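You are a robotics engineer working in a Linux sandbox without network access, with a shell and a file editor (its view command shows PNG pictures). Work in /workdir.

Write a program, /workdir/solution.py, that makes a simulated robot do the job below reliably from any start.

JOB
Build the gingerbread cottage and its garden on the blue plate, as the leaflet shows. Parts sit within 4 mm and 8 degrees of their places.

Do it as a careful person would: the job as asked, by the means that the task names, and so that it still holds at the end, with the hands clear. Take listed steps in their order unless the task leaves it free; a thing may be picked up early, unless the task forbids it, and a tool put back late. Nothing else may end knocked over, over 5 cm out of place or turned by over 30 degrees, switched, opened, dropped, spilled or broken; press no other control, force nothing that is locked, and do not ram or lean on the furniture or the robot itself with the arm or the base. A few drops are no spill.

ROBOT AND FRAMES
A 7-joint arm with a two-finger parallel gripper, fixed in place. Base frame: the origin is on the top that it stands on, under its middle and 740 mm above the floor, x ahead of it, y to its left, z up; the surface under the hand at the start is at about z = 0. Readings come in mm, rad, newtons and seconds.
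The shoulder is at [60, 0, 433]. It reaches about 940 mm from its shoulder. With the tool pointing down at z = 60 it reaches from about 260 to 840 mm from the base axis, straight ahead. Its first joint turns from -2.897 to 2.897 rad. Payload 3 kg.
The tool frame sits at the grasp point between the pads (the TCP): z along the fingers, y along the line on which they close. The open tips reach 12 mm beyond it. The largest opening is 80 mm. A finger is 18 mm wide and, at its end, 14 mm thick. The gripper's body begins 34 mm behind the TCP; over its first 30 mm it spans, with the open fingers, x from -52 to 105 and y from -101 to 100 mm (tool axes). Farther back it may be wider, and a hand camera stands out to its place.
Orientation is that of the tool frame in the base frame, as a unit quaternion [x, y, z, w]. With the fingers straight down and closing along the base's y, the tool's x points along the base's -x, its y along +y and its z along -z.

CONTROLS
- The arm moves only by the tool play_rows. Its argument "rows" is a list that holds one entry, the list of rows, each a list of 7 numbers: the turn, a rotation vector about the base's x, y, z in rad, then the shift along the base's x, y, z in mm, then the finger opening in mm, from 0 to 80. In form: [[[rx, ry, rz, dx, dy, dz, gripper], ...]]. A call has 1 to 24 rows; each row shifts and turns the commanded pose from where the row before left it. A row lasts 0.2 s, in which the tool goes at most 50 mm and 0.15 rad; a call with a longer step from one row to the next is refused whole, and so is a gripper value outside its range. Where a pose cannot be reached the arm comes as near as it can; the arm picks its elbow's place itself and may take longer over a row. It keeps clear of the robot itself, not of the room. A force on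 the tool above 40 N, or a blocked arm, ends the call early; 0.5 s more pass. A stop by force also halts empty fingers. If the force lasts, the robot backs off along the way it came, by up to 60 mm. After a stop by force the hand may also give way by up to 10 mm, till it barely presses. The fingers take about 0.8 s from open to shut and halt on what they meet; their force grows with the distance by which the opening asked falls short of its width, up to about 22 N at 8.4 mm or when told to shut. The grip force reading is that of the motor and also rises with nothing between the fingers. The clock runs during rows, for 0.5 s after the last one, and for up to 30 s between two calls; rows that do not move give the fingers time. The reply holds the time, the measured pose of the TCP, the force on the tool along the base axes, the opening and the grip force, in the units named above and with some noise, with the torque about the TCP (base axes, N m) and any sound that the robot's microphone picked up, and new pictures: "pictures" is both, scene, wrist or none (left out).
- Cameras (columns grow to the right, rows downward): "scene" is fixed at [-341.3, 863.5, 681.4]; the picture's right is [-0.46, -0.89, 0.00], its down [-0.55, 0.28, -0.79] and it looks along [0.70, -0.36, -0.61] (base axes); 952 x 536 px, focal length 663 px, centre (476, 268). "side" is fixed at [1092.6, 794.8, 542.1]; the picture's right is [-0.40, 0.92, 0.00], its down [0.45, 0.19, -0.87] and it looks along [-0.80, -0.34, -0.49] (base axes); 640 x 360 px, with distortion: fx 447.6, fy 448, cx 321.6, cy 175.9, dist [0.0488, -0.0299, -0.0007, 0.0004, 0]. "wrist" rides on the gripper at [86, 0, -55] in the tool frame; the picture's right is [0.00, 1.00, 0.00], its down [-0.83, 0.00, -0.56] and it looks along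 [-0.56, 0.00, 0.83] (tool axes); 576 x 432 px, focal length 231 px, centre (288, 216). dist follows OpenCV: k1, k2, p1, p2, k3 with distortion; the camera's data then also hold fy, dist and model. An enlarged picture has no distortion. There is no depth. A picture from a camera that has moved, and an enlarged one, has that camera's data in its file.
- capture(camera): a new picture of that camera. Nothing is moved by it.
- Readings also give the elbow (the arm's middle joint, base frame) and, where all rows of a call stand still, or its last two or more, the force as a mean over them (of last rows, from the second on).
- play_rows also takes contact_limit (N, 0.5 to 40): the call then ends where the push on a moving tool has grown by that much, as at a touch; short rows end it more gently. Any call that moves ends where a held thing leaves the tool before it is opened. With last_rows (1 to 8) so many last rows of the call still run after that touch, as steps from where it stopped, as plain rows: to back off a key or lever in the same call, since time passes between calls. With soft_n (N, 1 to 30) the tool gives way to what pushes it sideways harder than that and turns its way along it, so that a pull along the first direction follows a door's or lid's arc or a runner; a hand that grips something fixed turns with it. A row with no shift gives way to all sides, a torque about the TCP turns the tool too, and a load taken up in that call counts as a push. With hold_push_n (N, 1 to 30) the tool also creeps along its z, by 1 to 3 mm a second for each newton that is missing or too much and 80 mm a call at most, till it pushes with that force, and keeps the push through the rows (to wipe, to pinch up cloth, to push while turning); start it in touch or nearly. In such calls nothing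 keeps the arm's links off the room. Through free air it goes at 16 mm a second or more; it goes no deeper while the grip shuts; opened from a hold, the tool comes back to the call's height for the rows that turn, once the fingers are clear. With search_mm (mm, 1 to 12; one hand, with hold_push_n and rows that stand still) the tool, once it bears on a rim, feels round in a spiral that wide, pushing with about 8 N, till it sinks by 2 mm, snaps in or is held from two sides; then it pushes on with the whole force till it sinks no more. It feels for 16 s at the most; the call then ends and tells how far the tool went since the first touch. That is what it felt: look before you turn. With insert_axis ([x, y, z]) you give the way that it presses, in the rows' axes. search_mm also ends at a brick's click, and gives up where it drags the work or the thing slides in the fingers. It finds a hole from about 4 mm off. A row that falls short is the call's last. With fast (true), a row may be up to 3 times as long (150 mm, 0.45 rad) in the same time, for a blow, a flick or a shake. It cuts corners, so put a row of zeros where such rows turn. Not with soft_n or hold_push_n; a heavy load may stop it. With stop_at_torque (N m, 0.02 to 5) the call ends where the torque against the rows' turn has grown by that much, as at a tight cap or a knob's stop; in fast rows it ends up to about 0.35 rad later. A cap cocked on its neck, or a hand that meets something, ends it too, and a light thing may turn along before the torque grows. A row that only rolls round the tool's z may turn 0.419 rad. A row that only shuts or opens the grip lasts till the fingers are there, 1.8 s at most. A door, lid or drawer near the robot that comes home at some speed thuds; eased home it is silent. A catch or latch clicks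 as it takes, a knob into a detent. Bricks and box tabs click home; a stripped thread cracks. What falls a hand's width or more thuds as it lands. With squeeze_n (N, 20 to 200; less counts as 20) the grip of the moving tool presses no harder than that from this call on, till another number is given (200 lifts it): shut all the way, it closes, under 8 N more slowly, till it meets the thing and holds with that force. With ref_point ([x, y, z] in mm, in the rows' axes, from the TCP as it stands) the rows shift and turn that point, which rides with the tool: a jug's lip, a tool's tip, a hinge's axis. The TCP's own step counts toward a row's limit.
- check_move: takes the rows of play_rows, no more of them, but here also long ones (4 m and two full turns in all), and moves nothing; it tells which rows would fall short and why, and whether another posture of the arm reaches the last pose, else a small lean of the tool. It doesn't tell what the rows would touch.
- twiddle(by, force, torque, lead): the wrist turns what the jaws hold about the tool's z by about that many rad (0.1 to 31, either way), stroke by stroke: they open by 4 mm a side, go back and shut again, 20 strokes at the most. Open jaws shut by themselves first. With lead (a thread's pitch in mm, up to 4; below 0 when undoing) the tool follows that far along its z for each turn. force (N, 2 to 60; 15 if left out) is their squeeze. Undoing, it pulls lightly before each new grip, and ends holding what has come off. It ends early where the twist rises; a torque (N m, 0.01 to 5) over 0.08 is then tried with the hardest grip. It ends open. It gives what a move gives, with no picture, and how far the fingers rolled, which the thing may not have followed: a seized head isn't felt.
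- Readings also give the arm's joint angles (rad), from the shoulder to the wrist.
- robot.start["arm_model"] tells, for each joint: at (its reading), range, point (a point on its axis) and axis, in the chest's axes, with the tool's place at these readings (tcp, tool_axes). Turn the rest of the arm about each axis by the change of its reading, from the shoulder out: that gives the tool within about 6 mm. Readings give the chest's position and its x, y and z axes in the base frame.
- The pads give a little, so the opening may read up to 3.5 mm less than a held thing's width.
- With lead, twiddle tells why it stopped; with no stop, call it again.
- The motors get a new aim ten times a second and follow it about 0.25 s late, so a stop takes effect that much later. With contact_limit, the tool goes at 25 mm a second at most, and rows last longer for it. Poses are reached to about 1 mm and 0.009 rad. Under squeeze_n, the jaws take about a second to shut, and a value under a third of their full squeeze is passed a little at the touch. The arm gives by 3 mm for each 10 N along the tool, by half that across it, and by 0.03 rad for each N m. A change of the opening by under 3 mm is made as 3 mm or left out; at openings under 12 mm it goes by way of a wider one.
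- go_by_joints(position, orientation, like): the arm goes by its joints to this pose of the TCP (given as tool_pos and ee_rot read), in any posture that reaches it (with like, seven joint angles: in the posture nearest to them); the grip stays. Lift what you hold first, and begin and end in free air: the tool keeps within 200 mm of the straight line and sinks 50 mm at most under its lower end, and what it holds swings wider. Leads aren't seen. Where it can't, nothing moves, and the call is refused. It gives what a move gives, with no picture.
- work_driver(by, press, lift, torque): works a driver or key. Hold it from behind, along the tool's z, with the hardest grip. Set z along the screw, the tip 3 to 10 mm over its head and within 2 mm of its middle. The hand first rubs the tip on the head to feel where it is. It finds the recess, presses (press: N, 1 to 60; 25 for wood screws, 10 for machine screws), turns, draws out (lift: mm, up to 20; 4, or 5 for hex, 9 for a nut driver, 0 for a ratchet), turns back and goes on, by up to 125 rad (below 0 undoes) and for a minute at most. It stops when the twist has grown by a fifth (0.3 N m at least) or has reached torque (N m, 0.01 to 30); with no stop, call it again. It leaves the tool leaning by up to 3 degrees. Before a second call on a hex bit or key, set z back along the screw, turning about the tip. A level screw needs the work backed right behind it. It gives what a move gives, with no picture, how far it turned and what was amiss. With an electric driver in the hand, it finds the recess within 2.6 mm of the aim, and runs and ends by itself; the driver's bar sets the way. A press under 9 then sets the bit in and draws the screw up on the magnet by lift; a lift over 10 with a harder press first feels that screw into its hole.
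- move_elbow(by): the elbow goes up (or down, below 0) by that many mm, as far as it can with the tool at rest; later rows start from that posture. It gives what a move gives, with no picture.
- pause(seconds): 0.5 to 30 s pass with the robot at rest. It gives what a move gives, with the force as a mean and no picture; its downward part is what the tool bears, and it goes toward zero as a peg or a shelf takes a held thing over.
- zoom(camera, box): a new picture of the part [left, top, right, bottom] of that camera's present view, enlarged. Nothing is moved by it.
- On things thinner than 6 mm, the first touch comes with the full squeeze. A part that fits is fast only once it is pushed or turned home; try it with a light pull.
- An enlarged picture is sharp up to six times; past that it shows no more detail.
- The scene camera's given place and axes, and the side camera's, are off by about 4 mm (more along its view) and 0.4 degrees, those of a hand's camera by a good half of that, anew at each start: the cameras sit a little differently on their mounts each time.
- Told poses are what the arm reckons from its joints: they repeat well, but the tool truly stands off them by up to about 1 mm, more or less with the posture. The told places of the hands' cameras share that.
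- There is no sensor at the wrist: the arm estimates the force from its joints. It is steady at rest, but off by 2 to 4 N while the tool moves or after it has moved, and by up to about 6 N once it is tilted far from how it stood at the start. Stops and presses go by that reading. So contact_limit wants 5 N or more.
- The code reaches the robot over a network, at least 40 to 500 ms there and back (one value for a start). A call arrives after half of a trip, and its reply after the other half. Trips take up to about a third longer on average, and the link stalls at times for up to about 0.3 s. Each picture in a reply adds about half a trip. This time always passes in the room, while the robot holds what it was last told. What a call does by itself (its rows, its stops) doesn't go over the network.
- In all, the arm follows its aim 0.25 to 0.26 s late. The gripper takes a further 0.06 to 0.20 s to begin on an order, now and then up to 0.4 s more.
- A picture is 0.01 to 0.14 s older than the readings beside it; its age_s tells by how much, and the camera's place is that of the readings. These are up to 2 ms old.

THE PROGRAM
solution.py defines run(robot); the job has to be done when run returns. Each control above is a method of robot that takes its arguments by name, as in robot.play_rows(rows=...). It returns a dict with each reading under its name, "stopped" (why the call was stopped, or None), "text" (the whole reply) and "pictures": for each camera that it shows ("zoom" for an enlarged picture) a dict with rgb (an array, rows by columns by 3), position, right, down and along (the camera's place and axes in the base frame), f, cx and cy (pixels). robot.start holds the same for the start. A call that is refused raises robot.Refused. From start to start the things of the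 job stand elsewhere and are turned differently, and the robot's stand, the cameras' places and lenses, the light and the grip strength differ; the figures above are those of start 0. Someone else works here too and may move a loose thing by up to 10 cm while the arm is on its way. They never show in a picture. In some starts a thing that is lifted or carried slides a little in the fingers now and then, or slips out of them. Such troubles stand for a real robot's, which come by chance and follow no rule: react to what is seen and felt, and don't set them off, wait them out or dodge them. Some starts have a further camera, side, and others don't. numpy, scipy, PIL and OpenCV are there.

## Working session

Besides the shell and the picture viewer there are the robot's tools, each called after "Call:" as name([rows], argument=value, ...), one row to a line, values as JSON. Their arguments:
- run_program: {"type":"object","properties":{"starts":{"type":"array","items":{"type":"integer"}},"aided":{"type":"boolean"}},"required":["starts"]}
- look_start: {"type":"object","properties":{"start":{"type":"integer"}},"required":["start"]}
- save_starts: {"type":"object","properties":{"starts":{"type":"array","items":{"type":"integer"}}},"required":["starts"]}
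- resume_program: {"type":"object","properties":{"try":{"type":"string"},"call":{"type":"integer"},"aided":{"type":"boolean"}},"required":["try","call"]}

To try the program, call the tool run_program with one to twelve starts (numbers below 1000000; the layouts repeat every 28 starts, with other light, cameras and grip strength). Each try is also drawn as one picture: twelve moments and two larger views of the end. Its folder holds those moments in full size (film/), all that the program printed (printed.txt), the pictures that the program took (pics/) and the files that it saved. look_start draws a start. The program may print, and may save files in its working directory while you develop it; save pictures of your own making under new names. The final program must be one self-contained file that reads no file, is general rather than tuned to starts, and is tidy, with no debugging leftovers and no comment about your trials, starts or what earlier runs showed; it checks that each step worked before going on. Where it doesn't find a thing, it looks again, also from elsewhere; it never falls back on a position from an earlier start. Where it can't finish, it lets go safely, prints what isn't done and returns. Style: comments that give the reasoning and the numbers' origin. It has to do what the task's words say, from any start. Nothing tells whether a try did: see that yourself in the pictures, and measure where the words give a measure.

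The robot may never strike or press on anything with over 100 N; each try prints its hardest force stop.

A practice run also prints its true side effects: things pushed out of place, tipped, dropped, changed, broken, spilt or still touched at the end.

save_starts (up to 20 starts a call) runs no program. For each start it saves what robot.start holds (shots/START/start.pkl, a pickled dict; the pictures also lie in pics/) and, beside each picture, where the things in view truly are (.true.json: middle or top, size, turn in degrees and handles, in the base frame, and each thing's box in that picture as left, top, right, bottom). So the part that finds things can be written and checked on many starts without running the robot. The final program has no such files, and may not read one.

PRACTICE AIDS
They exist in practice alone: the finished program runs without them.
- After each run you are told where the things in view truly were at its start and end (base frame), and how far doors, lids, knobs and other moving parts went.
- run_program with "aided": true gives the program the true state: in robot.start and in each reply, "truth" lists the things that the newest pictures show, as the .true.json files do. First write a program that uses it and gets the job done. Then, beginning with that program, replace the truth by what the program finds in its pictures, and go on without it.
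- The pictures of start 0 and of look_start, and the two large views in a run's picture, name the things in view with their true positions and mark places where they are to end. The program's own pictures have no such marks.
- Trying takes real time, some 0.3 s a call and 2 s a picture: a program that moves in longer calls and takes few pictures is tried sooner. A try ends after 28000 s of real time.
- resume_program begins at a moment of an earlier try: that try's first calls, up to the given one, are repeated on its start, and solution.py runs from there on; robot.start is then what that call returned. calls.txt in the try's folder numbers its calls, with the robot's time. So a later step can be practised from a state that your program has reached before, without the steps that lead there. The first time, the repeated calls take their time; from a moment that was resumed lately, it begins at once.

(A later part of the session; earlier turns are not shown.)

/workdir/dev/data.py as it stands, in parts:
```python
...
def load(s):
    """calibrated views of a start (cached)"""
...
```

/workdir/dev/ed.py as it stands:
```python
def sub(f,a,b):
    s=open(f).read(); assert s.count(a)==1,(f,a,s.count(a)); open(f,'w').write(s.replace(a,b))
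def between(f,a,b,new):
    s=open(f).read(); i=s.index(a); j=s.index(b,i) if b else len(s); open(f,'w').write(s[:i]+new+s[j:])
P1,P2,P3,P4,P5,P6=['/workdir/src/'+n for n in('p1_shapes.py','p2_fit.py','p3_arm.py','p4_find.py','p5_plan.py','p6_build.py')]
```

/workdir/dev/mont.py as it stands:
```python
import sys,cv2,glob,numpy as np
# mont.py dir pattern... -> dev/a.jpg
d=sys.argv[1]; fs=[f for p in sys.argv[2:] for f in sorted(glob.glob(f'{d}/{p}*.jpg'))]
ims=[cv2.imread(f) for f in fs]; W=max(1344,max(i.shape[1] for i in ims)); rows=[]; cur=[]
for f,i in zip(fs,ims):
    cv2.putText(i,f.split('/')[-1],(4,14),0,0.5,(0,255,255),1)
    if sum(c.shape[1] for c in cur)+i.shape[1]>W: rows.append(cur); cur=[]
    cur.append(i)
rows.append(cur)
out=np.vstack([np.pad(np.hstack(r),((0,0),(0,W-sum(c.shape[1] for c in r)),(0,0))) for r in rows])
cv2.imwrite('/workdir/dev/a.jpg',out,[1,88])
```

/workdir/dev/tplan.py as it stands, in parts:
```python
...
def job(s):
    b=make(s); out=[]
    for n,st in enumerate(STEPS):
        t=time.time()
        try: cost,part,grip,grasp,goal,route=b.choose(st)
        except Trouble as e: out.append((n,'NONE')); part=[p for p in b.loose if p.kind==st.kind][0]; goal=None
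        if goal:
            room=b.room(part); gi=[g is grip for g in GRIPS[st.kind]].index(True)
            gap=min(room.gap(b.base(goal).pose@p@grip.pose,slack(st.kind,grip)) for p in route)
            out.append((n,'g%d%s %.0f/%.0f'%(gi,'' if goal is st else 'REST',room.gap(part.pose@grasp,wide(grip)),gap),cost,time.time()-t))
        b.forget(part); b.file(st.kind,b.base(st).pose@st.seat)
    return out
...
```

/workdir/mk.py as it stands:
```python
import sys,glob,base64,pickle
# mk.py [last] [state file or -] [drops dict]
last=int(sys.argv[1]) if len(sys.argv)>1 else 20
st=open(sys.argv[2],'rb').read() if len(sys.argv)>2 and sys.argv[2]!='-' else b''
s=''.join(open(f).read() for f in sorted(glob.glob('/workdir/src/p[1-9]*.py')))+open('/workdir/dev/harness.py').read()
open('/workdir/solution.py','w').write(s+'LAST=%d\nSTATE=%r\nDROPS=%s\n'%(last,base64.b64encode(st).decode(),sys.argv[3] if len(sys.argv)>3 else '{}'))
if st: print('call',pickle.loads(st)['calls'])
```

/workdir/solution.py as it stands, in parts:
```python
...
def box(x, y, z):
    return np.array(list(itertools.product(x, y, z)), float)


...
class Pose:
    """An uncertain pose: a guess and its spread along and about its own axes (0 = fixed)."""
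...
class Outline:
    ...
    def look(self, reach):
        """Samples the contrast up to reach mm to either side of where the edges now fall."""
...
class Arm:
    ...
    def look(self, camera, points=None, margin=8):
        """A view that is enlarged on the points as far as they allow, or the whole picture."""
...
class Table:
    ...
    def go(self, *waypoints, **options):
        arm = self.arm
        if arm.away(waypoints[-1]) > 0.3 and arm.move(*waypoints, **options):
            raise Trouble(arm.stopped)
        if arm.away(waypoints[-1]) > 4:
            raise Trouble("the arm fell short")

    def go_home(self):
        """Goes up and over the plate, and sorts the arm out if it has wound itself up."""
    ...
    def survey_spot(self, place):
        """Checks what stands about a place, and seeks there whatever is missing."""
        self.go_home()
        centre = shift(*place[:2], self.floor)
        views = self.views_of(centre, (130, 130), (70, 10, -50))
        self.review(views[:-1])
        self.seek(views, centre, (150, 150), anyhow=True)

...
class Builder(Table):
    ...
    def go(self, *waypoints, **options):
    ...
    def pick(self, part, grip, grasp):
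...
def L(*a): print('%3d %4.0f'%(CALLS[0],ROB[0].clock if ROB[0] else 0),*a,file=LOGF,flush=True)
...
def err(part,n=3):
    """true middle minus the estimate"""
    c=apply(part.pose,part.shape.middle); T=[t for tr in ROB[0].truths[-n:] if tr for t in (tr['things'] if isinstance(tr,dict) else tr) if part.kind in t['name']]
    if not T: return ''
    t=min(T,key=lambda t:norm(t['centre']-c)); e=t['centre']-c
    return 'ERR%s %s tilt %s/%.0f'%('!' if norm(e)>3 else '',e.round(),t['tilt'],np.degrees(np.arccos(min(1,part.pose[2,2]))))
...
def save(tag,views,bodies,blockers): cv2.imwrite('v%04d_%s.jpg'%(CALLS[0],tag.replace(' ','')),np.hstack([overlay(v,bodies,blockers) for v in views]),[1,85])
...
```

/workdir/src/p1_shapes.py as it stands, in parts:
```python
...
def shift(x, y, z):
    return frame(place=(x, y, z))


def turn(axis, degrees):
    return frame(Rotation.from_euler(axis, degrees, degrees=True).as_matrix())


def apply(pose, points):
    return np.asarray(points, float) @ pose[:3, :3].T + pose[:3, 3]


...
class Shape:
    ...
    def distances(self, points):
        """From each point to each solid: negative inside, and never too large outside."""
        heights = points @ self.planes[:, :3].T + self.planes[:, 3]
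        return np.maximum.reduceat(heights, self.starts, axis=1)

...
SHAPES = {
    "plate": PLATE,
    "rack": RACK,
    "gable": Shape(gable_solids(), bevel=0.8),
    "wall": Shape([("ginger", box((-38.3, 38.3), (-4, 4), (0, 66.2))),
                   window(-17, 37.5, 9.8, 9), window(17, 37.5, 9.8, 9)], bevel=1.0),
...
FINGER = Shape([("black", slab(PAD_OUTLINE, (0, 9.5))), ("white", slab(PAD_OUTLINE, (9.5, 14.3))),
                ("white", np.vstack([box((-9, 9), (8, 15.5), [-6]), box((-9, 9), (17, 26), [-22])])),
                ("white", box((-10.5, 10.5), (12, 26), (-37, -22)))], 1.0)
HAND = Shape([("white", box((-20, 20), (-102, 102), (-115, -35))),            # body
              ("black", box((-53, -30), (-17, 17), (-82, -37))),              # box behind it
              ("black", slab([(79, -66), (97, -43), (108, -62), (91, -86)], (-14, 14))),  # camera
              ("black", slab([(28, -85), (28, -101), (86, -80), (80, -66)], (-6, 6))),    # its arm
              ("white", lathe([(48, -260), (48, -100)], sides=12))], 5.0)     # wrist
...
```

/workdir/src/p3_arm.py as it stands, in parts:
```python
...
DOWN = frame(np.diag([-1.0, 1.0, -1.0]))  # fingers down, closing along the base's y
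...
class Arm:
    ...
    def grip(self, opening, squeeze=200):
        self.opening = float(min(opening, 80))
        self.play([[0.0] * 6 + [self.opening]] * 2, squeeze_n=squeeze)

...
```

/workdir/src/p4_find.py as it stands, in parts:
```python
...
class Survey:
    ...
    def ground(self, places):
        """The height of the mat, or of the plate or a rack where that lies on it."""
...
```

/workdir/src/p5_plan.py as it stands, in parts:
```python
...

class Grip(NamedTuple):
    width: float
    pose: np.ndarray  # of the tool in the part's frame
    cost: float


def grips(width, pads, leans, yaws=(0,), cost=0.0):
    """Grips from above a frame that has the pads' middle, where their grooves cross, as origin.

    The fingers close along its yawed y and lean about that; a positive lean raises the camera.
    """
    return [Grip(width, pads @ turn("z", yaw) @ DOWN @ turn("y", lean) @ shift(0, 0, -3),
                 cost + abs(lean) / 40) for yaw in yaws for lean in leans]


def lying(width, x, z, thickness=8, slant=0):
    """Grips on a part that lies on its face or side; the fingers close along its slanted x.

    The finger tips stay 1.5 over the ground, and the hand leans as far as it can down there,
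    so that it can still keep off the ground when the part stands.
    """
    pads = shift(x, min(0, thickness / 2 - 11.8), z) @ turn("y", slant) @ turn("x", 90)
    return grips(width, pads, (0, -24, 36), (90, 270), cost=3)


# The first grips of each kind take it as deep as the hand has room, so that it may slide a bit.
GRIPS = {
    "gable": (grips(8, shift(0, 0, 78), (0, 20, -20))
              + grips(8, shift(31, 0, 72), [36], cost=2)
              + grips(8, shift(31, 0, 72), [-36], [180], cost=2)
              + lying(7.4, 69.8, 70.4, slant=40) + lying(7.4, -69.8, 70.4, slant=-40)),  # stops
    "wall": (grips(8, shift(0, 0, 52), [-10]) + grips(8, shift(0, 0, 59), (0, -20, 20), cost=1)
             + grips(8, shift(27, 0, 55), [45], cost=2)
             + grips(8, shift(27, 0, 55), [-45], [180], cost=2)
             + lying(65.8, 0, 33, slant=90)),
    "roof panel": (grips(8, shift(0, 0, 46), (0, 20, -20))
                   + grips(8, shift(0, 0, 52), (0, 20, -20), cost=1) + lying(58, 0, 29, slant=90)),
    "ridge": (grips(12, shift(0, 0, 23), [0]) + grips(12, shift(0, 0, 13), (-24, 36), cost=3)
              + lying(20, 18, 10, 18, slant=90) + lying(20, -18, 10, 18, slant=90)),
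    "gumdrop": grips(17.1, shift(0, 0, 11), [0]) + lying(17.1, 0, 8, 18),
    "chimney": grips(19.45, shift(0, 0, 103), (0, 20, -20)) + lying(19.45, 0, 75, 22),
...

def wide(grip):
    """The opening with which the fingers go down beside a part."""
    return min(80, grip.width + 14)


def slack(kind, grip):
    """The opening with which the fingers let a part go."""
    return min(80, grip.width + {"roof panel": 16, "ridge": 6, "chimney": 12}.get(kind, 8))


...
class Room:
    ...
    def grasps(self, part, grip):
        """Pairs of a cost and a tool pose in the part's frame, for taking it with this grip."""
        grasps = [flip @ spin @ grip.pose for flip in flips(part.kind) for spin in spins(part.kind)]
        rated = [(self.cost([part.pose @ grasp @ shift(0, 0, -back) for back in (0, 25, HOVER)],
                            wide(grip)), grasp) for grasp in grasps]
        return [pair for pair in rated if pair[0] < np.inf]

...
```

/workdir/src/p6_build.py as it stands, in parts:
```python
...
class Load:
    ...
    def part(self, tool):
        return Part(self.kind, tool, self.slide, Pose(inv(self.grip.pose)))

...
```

View /workdir/dev/a.jpg

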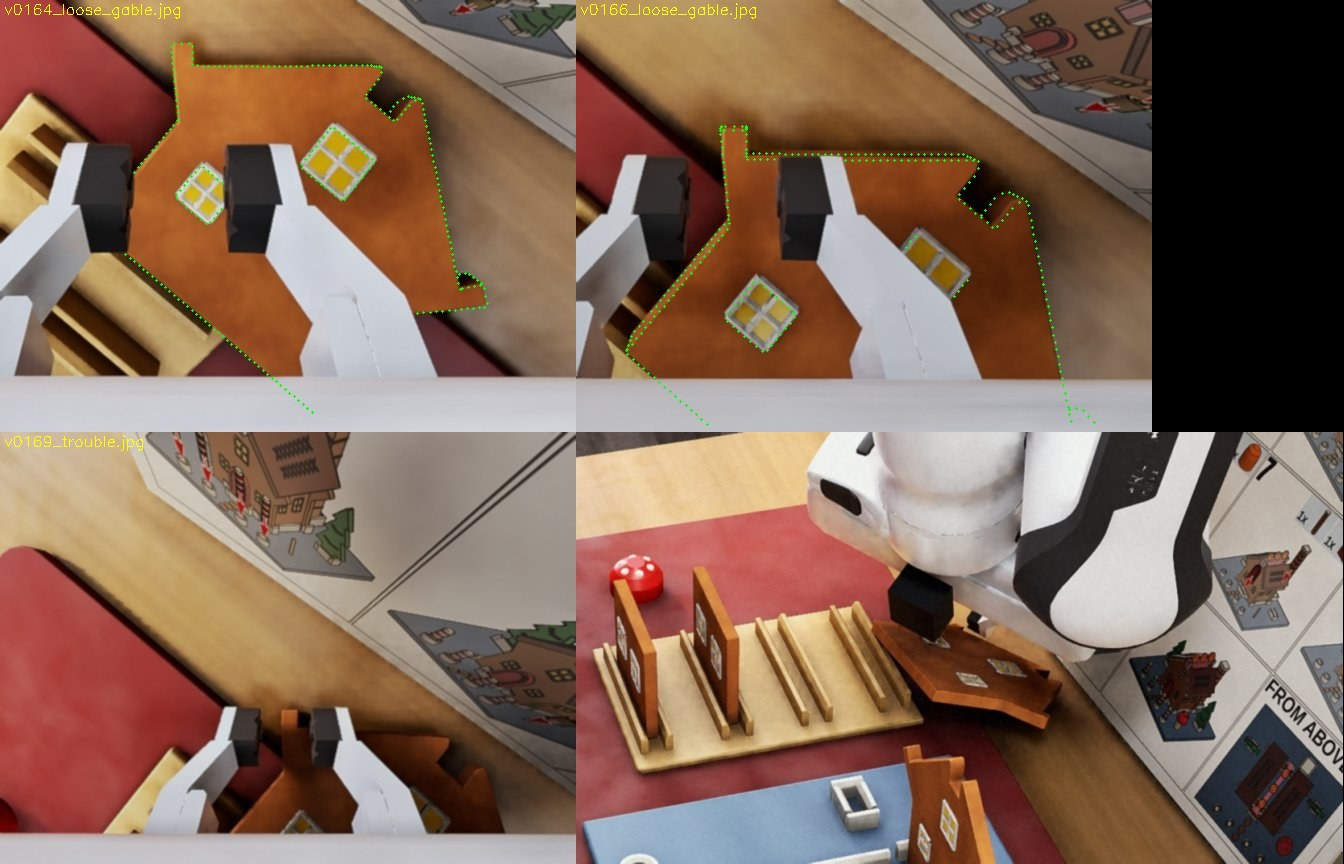

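```bash
cd /workdir; cp -r src old/src_1430; cat dev/ed.py; cd dev; export OMP_NUM_THREADS=1; cat > t.py <<'E'
from logs import *
for kind,gs in GRIPS.items():
    sh=SHAPES[kind]; P=np.vstack([sh.skin,sh.edge]); out=[]
    for i,g in enumerate(gs):
        l=apply(inv(g.pose),P); h=HAND.distances(l).min(); l[:,1]=np.abs(l[:,1])-g.width/2-4; f=FINGER.distances(l).min()
        out.append('%d:%.0f/%.1f'%(i,h,f))
    print(kind,*out)
E
python3 t.py; cat logs.py | head -30
```

```text
def sub(f,a,b):
    s=open(f).read(); assert s.count(a)==1,(f,a,s.count(a)); open(f,'w').write(s.replace(a,b))
def between(f,a,b,new):
    s=open(f).read(); i=s.index(a); j=s.index(b,i) if b else len(s); open(f,'w').write(s[:i]+new+s[j:])
P1,P2,P3,P4,P5,P6=['/workdir/src/'+n for n in('p1_shapes.py','p2_fit.py','p3_arm.py','p4_find.py','p5_plan.py','p6_build.py')]
gable 0:8/3.3 1:7/3.3 2:7/3.3 3:18/4.0 4:18/4.0 5:28/0.9 6:4/1.6 7:42/0.5 8:41/0.9 9:42/0.7 10:4/1.2 11:28/0.9 12:4/1.6 13:42/0.5 14:41/0.9 15:42/0.7 16:4/1.2
wall 0:17/3.3 1:31/4.0 2:18/4.0 3:18/4.0 4:22/3.3 5:22/3.3 6:41/3.7 7:26/3.7 8:19/3.7 9:41/3.7 10:26/3.7 11:19/3.7
roof panel 0:26/4.0 1:8/4.0 2:13/4.0 3:32/4.0 4:14/4.0 5:18/4.0 6:42/4.0 7:23/4.0 8:8/4.0 9:42/4.0 10:23/4.0 11:8/4.0
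ridge 0:32/4.0 1:8/4.0 2:0/4.0 3:32/4.0 4:18/4.0 5:9/4.0 6:32/4.0 7:16/4.0 8:-2/4.0 9:32/4.0 10:16/4.0 11:-2/4.0 12:32/4.0 13:18/4.0 14:9/4.0
gumdrop 0:31/3.6 1:32/3.5 2:29/3.6 3:30/3.5 4:32/3.5 5:30/3.6 6:28/3.5
chimney 0:15/3.7 1:12/3.5 2:12/3.7 3:27/3.7 4:13/3.7 5:1/3.7 6:27/3.7 7:13/3.7 8:-5/3.7
door 0:28/4.0 1:29/4.0 2:30/4.0 3:42/4.0 4:26/4.0 5:33/4.0 6:42/4.0 7:36/4.0 8:19/4.0
tree 0:17/4.1 1:18/4.1 2:18/4.1 3:42/4.0 4:24/4.0 5:19/4.0 6:42/4.0 7:26/4.0 8:16/4.0 9:42/3.7 10:23/3.8 11:31/3.7 12:42/3.7 13:35/3.8 14:6/3.7
post 0:30/4.2 1:29/4.2 2:29/4.2 3:38/4.2 4:24/4.2 5:35/4.2 6:38/4.2 7:36/4.2 8:18/4.2
stem 0:25/3.7 1:24/3.7 2:30/3.7 3:24/3.7 4:28/3.7 5:30/3.7 6:29/3.7 7:21/3.7
cap 0:29/3.6 1:28/3.6 2:26/3.6 3:24/3.6 4:20/3.5 5:18/3.6 6:21/3.5 7:20/3.5 8:21/3.6 9:19/3.5
import sys,pickle,glob,os
src=''.join(open(f).read() for f in sorted(glob.glob('/workdir/src/p[1-9]*.py')))
exec(src,globals())
from layout import true_plate,kit_poses,KIT
def mkview(l,mount,scene,spread=(0,)*6):
    tool=Pose(l['tool'],spread)
    v=View(dict(rgb=l['rgb'],f=l['f'],cx=l['c'][0],cy=l['c'][1]),[tool,mount] if l['cam']=='wrist' else [scene],tool,l['width']); v.rgb=l['rgb'].astype(np.float32); v.tag=l['tag']
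    return v
def draw(v,bodies,blockers=(),k=1):
    im=cv2.resize(v.rgb[...,::-1].clip(0,255).astype(np.uint8),None,fx=k,fy=k,interpolation=cv2.INTER_LINEAR)
    for b in bodies:
        o=Outline(v,b,blockers)
        if len(o.chosen):
            for p in v.project(apply(b.pose,b.shape.edge[o.chosen]))[0]*k: im[int(p[1]),int(p[0])]=(0,255,0)
    return im
np.set_printoptions(suppress=True,linewidth=200,precision=2)
```

```bash
cd /workdir; cat > dev/e1.py <<'E'
from ed import *
between(P5,'class Grip(NamedTuple)','HEAVY = ','''class Grip(NamedTuple):
    width: float
    opening: float    # with which the fingers go down beside the part
    pose: np.ndarray  # of the tool in the part's frame
    cost: float


def grips(width, pads, leans, yaws=(0,), cost=0.0, spare=14):
    """Grips from above a frame that has the pads' middle, where their grooves cross, as origin.

    The fingers close along its yawed y and lean about that; a positive lean raises the camera.
    """
    return [Grip(width, min(width + spare, 80),
                 pads @ turn("z", yaw) @ DOWN @ turn("y", lean) @ shift(0, 0, -3),
                 cost + abs(lean) / 40) for yaw in yaws for lean in leans]


def lying(width, *places, thickness=8, slant=0, cost=3):
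    """Grips at places (x, z) on a part that lies on its face; they close along its slanted x.

    The finger tips stay 1.5 over the ground. The hand leans as far as it can down there, so
    that it can keep off the ground when the part stands, or as little as a tight spot asks.
    The later places are farther off the part's middle.
    """
    return [grip for number, (x, z) in enumerate(places) for grip in grips(
        width, shift(x, min(0, thickness / 2 - 11.8), z) @ turn("y", slant) @ turn("x", 90),
        (-24, -12, 0, 12, 24, 36), (90, 270), cost + number, 8)]


def clear(kind, choice):
    """Those of the grips in which the hand's body stays 7 off the part."""
    return [grip for grip in choice
            if HAND.distances(apply(inv(grip.pose), SHAPES[kind].skin)).min() > 7]


# The first grips of each kind take it as deep as the hand has room, so that it may slide a bit.
GRIPS = {kind: clear(kind, choice) for kind, choice in {
    "gable": (grips(8, shift(0, 0, 78), (0, 20, -20))
              + grips(8, shift(31, 0, 72), [36], cost=2)
              + grips(8, shift(31, 0, 72), [-36], [180], cost=2)
              + lying(72.6, (59, 35.8), slant=-79) + lying(72.6, (-59, 35.8), slant=79)
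              + lying(7.4, (69.8, 70.4), slant=40, cost=5)
              + lying(7.4, (-69.8, 70.4), slant=-40, cost=5)),
    "wall": (grips(8, shift(0, 0, 52), [-10]) + grips(8, shift(0, 0, 59), (0, -20, 20), cost=1)
             + grips(8, shift(27, 0, 55), [45], cost=2)
             + grips(8, shift(27, 0, 55), [-45], [180], cost=2)
             + lying(65.8, (0, 33), (25, 33), (-25, 33), slant=90)),
    "roof panel": (grips(8, shift(0, 0, 46), (0, 20, -20))
                   + grips(8, shift(0, 0, 52), (0, 20, -20), cost=1)
                   + lying(58, (0, 29), (25, 29), (50, 29), slant=90)),
    "ridge": (grips(12, shift(0, 0, 23), [0]) + grips(12, shift(0, 0, 13), (-24, 24, 30), cost=3)
              + lying(20, (18, 10), (-18, 10), (52, 10), (-52, 10), thickness=18, slant=90)),
    "gumdrop": grips(17.1, shift(0, 0, 11), [0]) + lying(17.1, (0, 8), thickness=18),
    "chimney": (grips(19.45, shift(0, 0, 103), (0, 20, -20))
                + lying(19.45, (0, 75), (0, 105), (0, 45), (0, 15), thickness=22)),
    "door": (grips(30, shift(0, 3.5, 37), (46, 50, 55), [90]) + lying(30, (0, 33), (0, 10))
             + lying(51, (0, 25.5), slant=90, cost=5)),
    "tree": (grips(8.2, shift(0, 0, 59), (0, -20, 20)) + lying(36, (0, 43)) + lying(24, (0, 63))
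             + lying(48, (0, 20), cost=5) + lying(22, (0, 7), cost=5)),
    "post": (grips(12, shift(0, 0, 33), (-15, 45, -45))
             + lying(12, (0, 35), (0, 20), thickness=12)),
    "stem": grips(19.45, shift(0, 0, 12.5), (35, 45)) + lying(19.45, (0, 17), thickness=20),
    "cap": grips(35.1, shift(0, 0, 12), (0, -15, 35, 45)) + lying(35.1, (0, 8), thickness=36),
}.items()}
''')
between(P5,'def wide(grip)','def slack','')
sub(P5,'wide(grip)), grasp)','grip.opening), grasp)')
s=open(P6).read().replace('wide(grip)','grip.opening'); open(P6,'w').write(s)
E
cd dev; python3 e1.py; sed -i 's/wide(grip)/grip.opening/' tplan.py; python3 t.py | cut -c1-900
```

```text
gable 0:8/3.3 1:18/4.0 2:18/4.0 3:39/1.7 4:40/1.7 5:41/1.8 6:26/2.1 7:14/2.1 8:16/2.1 9:28/1.8 10:40/1.7 11:39/1.7 12:37/1.7 13:39/1.7 14:40/1.7 15:41/1.8 16:26/2.1 17:14/2.1 18:16/2.1 19:28/1.8 20:40/1.7 21:39/1.7 22:37/1.7 23:16/1.5 24:28/0.9 25:40/0.5 26:42/0.7 27:42/0.5 28:42/0.7 29:42/0.5 30:41/0.9 31:27/1.5 32:14/1.6 33:16/1.5 34:28/0.9 35:40/0.5 36:42/0.7 37:42/0.5 38:42/0.7 39:42/0.5 40:41/0.9 41:27/1.5 42:14/1.6
wall 0:17/3.3 1:31/4.0 2:18/4.0 3:18/4.0 4:22/3.3 5:22/3.3 6:26/3.7 7:34/3.7 8:41/3.7 9:34/3.7 10:26/3.7 11:19/3.7 12:26/3.7 13:34/3.7 14:41/3.7 15:34/3.7 16:26/3.7 17:19/3.7 18:23/3.7 19:30/3.7 20:41/3.7 21:39/3.7 22:36/3.7 23:33/3.7 24:36/3.7 25:39/3.7 26:41/3.7 27:30/3.7 28:18/3.7 29:36/3.7 30:39/3.7 31:41/3.7 32:30/3.7 33:18/3.7 34:23/3.7 35:30/3.7 36:41/3.7 37:39/3.7 38:36/3.7 39:33/3.7
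roof panel 0:26/4.0 1:8/4.0 2:13/4.0 3:32/4.0 4:14/4.0 5:18/4.0 6:23/4.0 7:31/4.0 8:42/4.0 9:31/4.0 10:19/4.0 11:8/4.0 12:23/4.0 13:31/4.0 14:42/4.0 15:31/4.0 16:19/4.0 17:8/4.0 18:23/4.0 19:30/4.0 20:40/4.0 21:34/4.0 22:27/4.0 23:20/4.0 24:27/4.0 25:34/4.0 26:42/4.0 27:27/4.0 28:14/4.0 29:16/4.0 30:28/4.0 31:40/4.0 32:37/4.0 33:35/4.0 34:37/4.0 35:40/4.0 36:42/4.0 37:27/4.0 38:14/4.0
ridge 0:32/4.0 1:8/4.0 2:8/4.0 3:18/4.0 4:25/4.0 5:32/4.0 6:24/4.0 7:16/4.0 8:9/4.0 9:16/4.0 10:24/4.0 11:32/4.0 12:19/4.0 13:16/4.0 14:24/4.0 15:32/4.0 16:19/4.0 17:18/4.0 18:25/4.0 19:32/4.0 20:24/4.0 21:16/4.0 22:9/4.0 23:11/4.0 24:23/4.0 25:31/3.7 26:30/3.8 27:29/4.0 28:30/3.8 29:31/3.7 30:32/4.0 31:21/4.0 32:9/4.0 33:30/3.8 34:31/3.7 35:32/4.0 36:21/4.0 37:9/4.0 38:11/4.0 39:23/4.0 40:31/3.7 41:30/3.8 42:29/4.0
gumdrop 0:31/3.6 1:29/3.6 2:30/3.5 3:32/3.5 4:31/3.5 5:30/3.6 6:30/3.5 7:30/3.6 8:31/3.5 9:32/3.5 10:30/3.5 11:29/3.6 12:28/3.5
chimney 0:15/3.7 1:12/3.5 2:12/3.7 3:13/3.7 4:20/3.7 5:27/3.7 6:19/3.7 7:9/3.7 8:13/3.7 9:20/3.7 10:27/3.7 11:16/3.7 12:9/3.7 13:21/3.7 14:23/3.1 15:19/1.9 16:17/1.9 17:19/1.9 18:23/3.1 19:27/3.7 20:16/3.7 21:13/3.7 22:20/3.7 23:29/3.7 24:16/3.7 25:13/3.7 26:20/3.7 27:29/3.7 28:20/3.7 29:13/3.7 30:23/3.7 31:26/3.7 32:29/3.7 33:16/3.7 34:9/3.7 35:21/3.7 36:26/3.7 37:23/3.7 38:22/3.7
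door 0:28/4.0 1:29/4.0 2:30/4.0 3:28/4.0 4:35/4.0 5:42/4.0 6:38/4.0 7:34/4.0 8:31/4.0 9:34/4.0 10:38/4.0 11:42/4.0 12:35/4.0 13:28/4.0 14:22/4.0 15:37/4.0 16:40/4.0 17:42/4.0 18:33/4.0 19:25/4.0 20:17/4.0 21:25/4.0 22:33/4.0 23:42/4.0 24:40/4.0 25:37/4.0 26:35/4.0 27:35/4.0 28:39/4.0 29:42/4.0 30:39/4.0 31:35/4.0 32:32/4.0 33:35/4.0 34:39/4.0 35:42/4.0 36:39/4.0 37:35/4.0 38:32/4.0
tree 0:17/4.1 1:18/4.1 2:18/4.1 3:24/4.0 4:33/4.0 5:42/4.0 6:34/4.0 7:26/4.0 8:19/4.0 9:26/4.0 10:34/4.0 11:42/4.0 12:33/4.0 13:24/4.0 14:16/4.0 15:23/3.8 16:31/3.7 17:42/3.7 18:38/3.4 19:35/3.8 20:31/3.7 21:35/3.8 22:38/3.4 23:42/3.7 24:31/3.7 25:18/3.8 26:33/4.0 27:38/4.0 28:42/4.0 29:31/4.0 30:19/4.0 31:8/4.0 32:23/4.0 33:31/4.0 34:42/4.0 35:38/4.0 36:33/4.0 37:29/4.0 38:39/1.7 39:40/1.4 40:42/2.0 41:29/2.5 42:14/2.6 43:23/2.6 44:31/2.5 45:42/2.0 46:40/1.4 47:39/1.7 48:37/1.6
post 0:30/4.2 1:29/4.2 2:29/4.2 3:24/4.2 4:31/4.2 5:38/4.2 6:37/4.2 7:36/4.2 8:35/4.2 9:36/4.2 10:37/4.2 11:38/4.2 12:31/4.2 13:24/4.2 14:18/4.2 15:30/4.2 16:34/4.2 17:38/4.2 18:34/4.2 19:30/4.2 20:26/4.2 21:30/4.2 22:34/4.2 23:38/4.2 24:34/4.2 25:30/4.2 26:26/4.2
stem 0:25/3.7 1:24/3.7 2:24/3.7 3:27/3.7 4:30/3.7 5:29/3.7 6:29/3.7 7:28/3.7 8:29/3.7 9:29/3.7 10:30/3.7 11:27/3.7 12:24/3.7 13:21/3.7
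cap 0:29/3.6 1:28/3.6 2:26/3.6 3:24/3.6 4:18/3.6 5:19/3.5 6:20/3.5 7:20/3.5 8:21/3.6 9:21/3.5 10:21/3.6 11:20/3.5 12:20/3.5 13:19/3.5 14:18/3.6 15:19/3.5
```

```bash
cd /workdir; sed -i 's/hand.s body stays 7 off the part/hand'"'"'s body stays 6 off the part/; s/SHAPES\[kind\].skin)).min() > 7\]/SHAPES[kind].skin)).min() > 6]/' src/p5_plan.py; cat > dev/exp_hang.py <<'E'
def build(b):
    part=[p for p in b.loose if p.kind=='gable'][0]; b.survey_spot(apply(part.pose,part.shape.middle)); part=[p for p in b.loose if p.kind=='gable'][0]; L(err(part))
    room=b.room(part); o=sorted([(c+G.cost,i,g) for i,G in enumerate(GRIPS['gable']) if G.width==W for c,g in room.grasps(part,G)],key=lambda x:x[0]); L([(round(x[0],1),x[1]) for x in o])
    b.go_home(); b.pick(part,GRIPS['gable'][o[0][1]],o[0][2]); a=b.arm
    for k in range(6):
        b.go(shift(0,0,25)@a.pose,speed=10); p=b.load.part(Pose(a.pose)); c=apply(a.pose,box((-70,70),(-70,70),(-10,110))); V=[a.look('wrist'),a.look('scene',c,20)]
        L(' up',err(p,2),a.width,a.force); save('up',V,[p],[])
    b.leave=lambda:0
Builder.build=build
E
python3 mk.py 2 dev/state.pkl; cat dev/exp_hang.py >> solution.py; echo "W=72.6" >> solution.py; python3 -c "import solution"
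```

```text
call 149
```

Call:
resume_program(try="041_start25", call=149, aided=true)

```text
start 25: the program ran to its end; ended at 276 s after 43 calls; force stops 0; side effects: none; picture: runs/044_start25/film.png
truly, at the start (base frame, mm): cottage plate middle [574.0, 78.0, 28.0], turned 135.0 degrees; gingerbread gable middle [707.0, -121.0, 67.0], turned 135.0 degrees; gingerbread gable middle [672.0, -156.0, 67.0], turned 135.0 degrees; gingerbread wall middle [778.0, -50.0, 46.0], turned 135.0 degrees; gingerbread wall middle [743.0, -85.0, 46.0], turned 135.0 degrees; gingerbread roof panel middle [376.0, 213.0, 42.0], turned 135.0 degrees; gingerbread roof panel middle [341.0, 178.0, 42.0], turned 135.0 degrees; wafer ridge middle [688.0, 191.0, 23.0], turned -135.0 degrees; orange gumdrop middle [550.0, 294.0, 17.0], turned 135.0 degrees; orange gumdrop middle [511.0, 333.0, 17.0], turned 135.0 degrees; orange gumdrop middle [473.0, 372.0, 17.0], turned 135.0 degrees; biscuit door middle [447.0, 283.0, 39.0], turned 135.0 degrees; biscuit tree middle [436.0, 224.0, 53.0], turned 135.0 degrees; biscuit tree middle [388.0, 272.0, 53.0], turned 135.0 degrees; fudge chimney middle [260.0, 274.0, 71.0], turned 135.0 degrees; peppermint post middle [909.0, -68.0, 28.0], turned 135.0 degrees
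truly, at the end (base frame, mm): cottage plate middle [574.0, 78.0, 28.0], turned 135.0 degrees; gingerbread gable middle [533.0, 36.0, 70.0], turned 135.0 degrees; gingerbread gable middle [601.0, -157.0, 18.0], turned 128.0 degrees; gingerbread wall middle [778.0, -50.0, 46.0], turned 135.0 degrees; gingerbread wall middle [743.0, -85.0, 46.0], turned 135.0 degrees; gingerbread roof panel middle [376.0, 213.0, 42.0], turned 135.0 degrees; gingerbread roof panel middle [341.0, 178.0, 42.0], turned 135.0 degrees; wafer ridge middle [688.0, 191.0, 23.0], turned -135.0 degrees; orange gumdrop middle [550.0, 294.0, 17.0], turned 135.0 degrees; orange gumdrop middle [511.0, 333.0, 17.0], turned 135.0 degrees; orange gumdrop middle [473.0, 372.0, 17.0], turned 135.0 degrees; biscuit door middle [447.0, 283.0, 39.0], turned 135.0 degrees; biscuit tree middle [436.0, 224.0, 53.0], turned 135.0 degrees; biscuit tree middle [388.0, 272.0, 53.0], turned 135.0 degrees; fudge chimney middle [260.0, 274.0, 71.0], turned 135.0 degrees; peppermint post middle [909.0, -68.0, 28.0], turned 135.0 degrees
built 1
```

```bash
cd /workdir; cat runs/044_start25/log.txt | cut -c1-260; python3 dev/mont.py runs/044_start25 $(cd runs/044_start25; ls v*lifted* v*up* | cut -c1-5 | head -4)
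```

```text
160  234  review dropped {} unbuilt [] wal 0.96 1/0 rac 0.91 0/0 gab 0.90 1/4
160  234  seek 0 missing [] 0s
160  234 ERR! [-1.  0. -3.] tilt 104/103
160  234 [(np.float64(3.6), 6), (np.float64(3.6), 12), (np.float64(4.5), 13), (np.float64(4.5), 5), (np.float64(5.4), 7), (np.float64(5.4), 11), (np.float64(6.8), 8), (np.float64(6.8), 10), (np.float64(7.7), 14)]
164  247  loose 0.81 [ 0.7 -1.2 -3.  -0.3] ERR [-2.  2. -0.] tilt 104/104
166  250  loose 0.82 [-0.1  0.3  0.1 -0. ] ERR [-2.  1. -0.] tilt 104/104
168  253  loose 0.91 [-0.7  0.3  0.3  0.1] ERR [-1.  1. -1.] tilt 104/104
171  258 STOP play_rows stopped in row 2: the held thing left the tool [0.9, 0.5, 1.2] [574.5, -114.4, 32.3] 73.1 3.4
171  258  pinch 3 79.9 75.1/0.7 73.1/3.4
174  260  lifted ERR! [ -2.   2. -13.] tilt 108/104 w 72.8 2.4
177  262  up ERR! [ -3.  10. -44.] tilt 105/104 72.1 0.1
180  265  up ERR! [ -3.   9. -70.] tilt 105/104 72.1 0.1
183  267  up ERR! [ -3.   9. -94.] tilt 105/104 72.1 0.0
186  270  up ERR! [  -4.   10. -119.] tilt 105/104 72.1 0.0
189  272  up ERR! [  -3.    9. -144.] tilt 105/104 72.1 0.0
192  274  up ERR! [  -3.    9. -169.] tilt 105/104 72.1 0.2
192  274 END real 55 built 1
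```

View /workdir/dev/a.jpg

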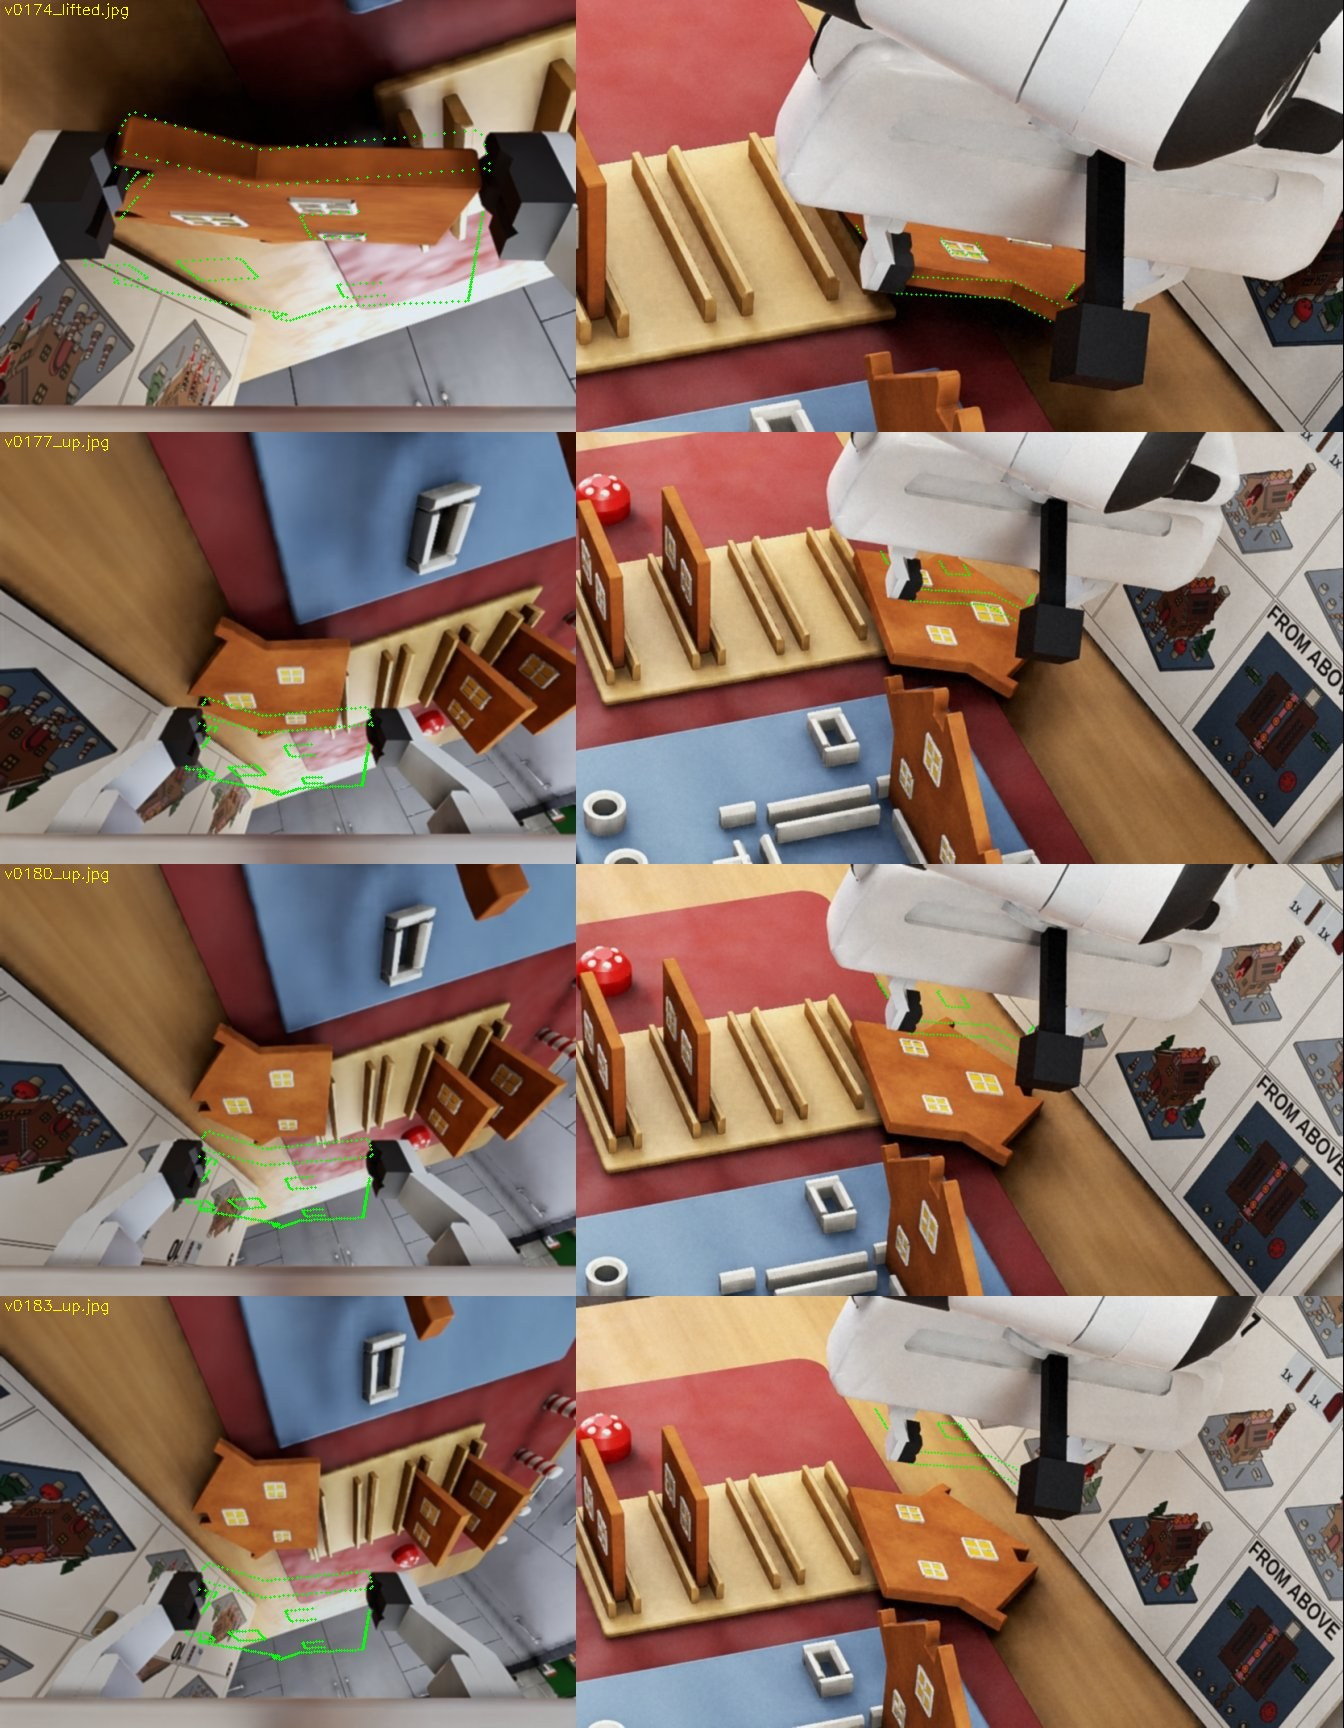

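```bash
cd /workdir; sed -i 's/^W=72.6/W=7.4/' solution.py; for f in runs/0[23][0-9]_*/log.txt runs/04[01]*/log.txt; do n=$(grep -c ' STEP ' $f); t=$(grep -E 'TROUBLE' $f | grep -v forced | cut -c10-75 | sed 's/TROUBLE //; s/stopped in row [0-9]*: //' | cut -c1-30 | head -4 | tr '\n' '|'); echo "$(dirname $f | cut -d/ -f2) steps $n $t"; done
```

```text
020_start3 steps 1 
021_start3 steps 1 
022_start0 steps 1 
022_start1 steps 1 
022_start6 steps 1 
023_start0 steps 1 
023_start3 steps 1 
024_start0 steps 1 
024_start3 steps 1 
025_start3 steps 1 
025_start6 steps 1 
026_start0 steps 1 
026_start1 steps 1 
026_start3 steps 1 
026_start6 steps 1 
027_start0 steps 3 it is not where it was|
028_start1 steps 5 it did not go in|
028_start6 steps 1 
029_start2 steps 20 
029_start3 steps 20 it did not go in [304.9 433.5 |it did not go in [381.  544.3 |the arm did not reach its pose|the arm did not reach its pose|
029_start4 steps 20 it did not go in [315.3 486.  |it is not where it was [148.07|it did not go in [347.5 550.4 |
029_start5 steps 1 the force on the tool passed i|the force on the tool passed i|the arm did not reach its pose|the arm did not reach its pose|
030_start1 steps 0 
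030_start3 steps 0 
030_start5 steps 0 
030_start6 steps 0 
031_start1 steps 16 wall it did not go in [44.1 23|wall it did not go in [44.9 24|wall the force on the tool cha|wall it is not where it was pu|
031_start25 steps 19 gumdrop it is not where it was|door it is not where it was pu|door none can be reached [-35.|door none can be reached [-35.|
031_start3 steps 17 roof panel none can be reached|roof panel none can be reached|roof panel none can be reached|roof panel none can be reached|
031_start6 steps 11 wall it did not go in [44.  22|ridge it is not where it was p|ridge none was found [322.7  1|ridge none was found [322.9  1|
032_start1 steps 25 roof panel the held thing left|post it did not go in [-31.5 -|post it did not go in [ 29.  -|post the held thing left the t|
032_start25 steps 25 post the held thing left the t|post none was found [  0.5  -0|post none was found [ -1.1   0| post none was found [ -0.5  -|
032_start3 steps 22 gable the held thing left the |gable it did not go in [  0.3 |gumdrop it is not where it was|tree the fingers did not close|
032_start6 steps 22 chimney the force on the tool |tree it did not go in [99.3 49|tree it did not go in [99.9 49|tree it is not where it was pu|
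033_start3 steps 0 
036_start1 steps 20 
036_start25 steps 20 gable it did not go in [  0.3 |
036_start3 steps 21 gumdrop it is not where it was|
036_start5 steps 10 wall it is not seen in the fin|wall none was found [ -0.4  -0|wall none was found [ -0.4  -0|wall none was found [  0.3   0|
037_start5 steps 7 wall none was found [ -0.2   0|wall the fingers did not close|wall the fingers did not close|wall the fingers did not close|
038_start5 steps 5 wall the fingers did not close|wall the arm was blocked (fore|wall the arm was blocked (fore|wall the arm was blocked (fore|
040_start5 steps 9 wall it did not go in [-340.7 |wall the arm was blocked (fore|wall it is not where it was [-|wall it did not go in [-283.6 |
041_start25 steps 2 
```

Call:
resume_program(try="041_start25", call=149, aided=true)

```text
start 25: the program ran to its end; ended at 370 s after 106 calls; force stops 0; side effects: none; picture: runs/045_start25/film.png
truly, at the start (base frame, mm): cottage plate middle [574.0, 78.0, 28.0], turned 135.0 degrees; gingerbread gable middle [707.0, -121.0, 67.0], turned 135.0 degrees; gingerbread gable middle [672.0, -156.0, 67.0], turned 135.0 degrees; gingerbread wall middle [778.0, -50.0, 46.0], turned 135.0 degrees; gingerbread wall middle [743.0, -85.0, 46.0], turned 135.0 degrees; gingerbread roof panel middle [376.0, 213.0, 42.0], turned 135.0 degrees; gingerbread roof panel middle [341.0, 178.0, 42.0], turned 135.0 degrees; wafer ridge middle [688.0, 191.0, 23.0], turned -135.0 degrees; orange gumdrop middle [550.0, 294.0, 17.0], turned 135.0 degrees; orange gumdrop middle [511.0, 333.0, 17.0], turned 135.0 degrees; orange gumdrop middle [473.0, 372.0, 17.0], turned 135.0 degrees; biscuit door middle [447.0, 283.0, 39.0], turned 135.0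 degrees; biscuit tree middle [436.0, 224.0, 53.0], turned 135.0 degrees; biscuit tree middle [388.0, 272.0, 53.0], turned 135.0 degrees; fudge chimney middle [260.0, 274.0, 71.0], turned 135.0 degrees; peppermint post middle [909.0, -68.0, 28.0], turned 135.0 degrees
truly, at the end (base frame, mm): cottage plate middle [574.0, 78.0, 28.0], turned 135.0 degrees; gingerbread gable middle [533.0, 36.0, 70.0], turned 135.0 degrees; gingerbread gable middle [546.0, -137.0, 9.0], turned 141.0 degrees; gingerbread wall middle [779.0, -50.0, 46.0], turned 135.0 degrees; gingerbread wall middle [743.0, -85.0, 46.0], turned 135.0 degrees; gingerbread roof panel middle [376.0, 213.0, 42.0], turned 135.0 degrees; gingerbread roof panel middle [341.0, 178.0, 42.0], turned 135.0 degrees; wafer ridge middle [688.0, 191.0, 23.0], turned -135.0 degrees; orange gumdrop middle [550.0, 294.0, 17.0], turned 135.0 degrees; orange gumdrop middle [511.0, 333.0, 17.0], turned 135.0 degrees; orange gumdrop middle [473.0, 372.0, 17.0], turned 135.0 degrees; biscuit door middle [447.0, 283.0, 39.0], turned 135.0 degrees; biscuit tree middle [436.0, 224.0, 53.0], turned 135.0 degrees; biscuit tree middle [388.0, 272.0, 53.0], turned 135.0 degrees; fudge chimney middle [260.0, 274.0, 71.0], turned 135.0 degrees; peppermint post middle [909.0, -68.0, 28.0], turned 135.0 degrees
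built 1
```

```bash
cd /workdir; cat runs/045_start25/log.txt | cut -c1-360; python3 dev/mont.py runs/045_start25 $(cd runs/045_start25; ls v*lifted* v*up* | cut -c1-5 | sed -n '1p;3p;5p')
```

```text
160  234  review dropped {} unbuilt [] wal 0.97 1/0 rac 0.89 0/0 gab 0.89 1/4
160  234  seek 0 missing [] 0s
160  234 ERR! [-1.  0. -3.] tilt 104/103
160  234 [(np.float64(11.6), 34)]
164  245  loose 0.83 [-1.2  0.2 -0.8  0.3] ERR [-0.  0. -3.] tilt 104/105
166  248  loose 0.74 [ 0.3  0.1 -1.6 -0.3] ERR [-1. -0. -1.] tilt 104/104
168  251  loose 0.61 [ 0.  -0.3 -0.5  0.2] ERR [-1.  0. -0.] tilt 104/104
170  255 STOP play_rows stopped in row 2: the held thing left the tool [2.0, 2.0, -1.8] [543.4, -129.5, 24.6] 11.9 0.0
176  264 STOP play_rows stopped in row 2: the held thing left the tool [2.0, 2.0, -1.7] [543.4, -129.5, 24.3] 11.9 1.2
234  352  pinch 66 11.9 8.2 7.8 11.9/1.2 8.5 8.8 8.2 8.2 7.8 7.8 7.5/1.0 7.5/0.5 9.2 8.2 8.5 8.8 7.5/0.8 9.2 8.5 8.8 9.5 8.8 7.8 9.2 8.5 9.2 8.5 9.2 8.2 8.2 8.5 8.8 6.8/28.1
237  354  lifted ERR! [ -1.  -0. -11.] tilt 100/104 w 7.5 1.7
240  356  up ERR! [ -3.   1. -23.] tilt 91/104 7.5 1.3
243  359  up ERR! [ -5.   6. -33.] tilt 83/104 7.5 1.2
246  361  up ERR! [-11.   9. -45.] tilt 76/104 7.5 2.3
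249  364  up ERR! [ -58.   29. -128.] tilt 96/104 7.1 0.0
252  366  up ERR! [ -58.   30. -153.] tilt 96/104 7.1 0.1
255  369  up ERR! [ -57.   30. -178.] tilt 96/104 7.1 0.1
255  369 END real 140 built 1
```

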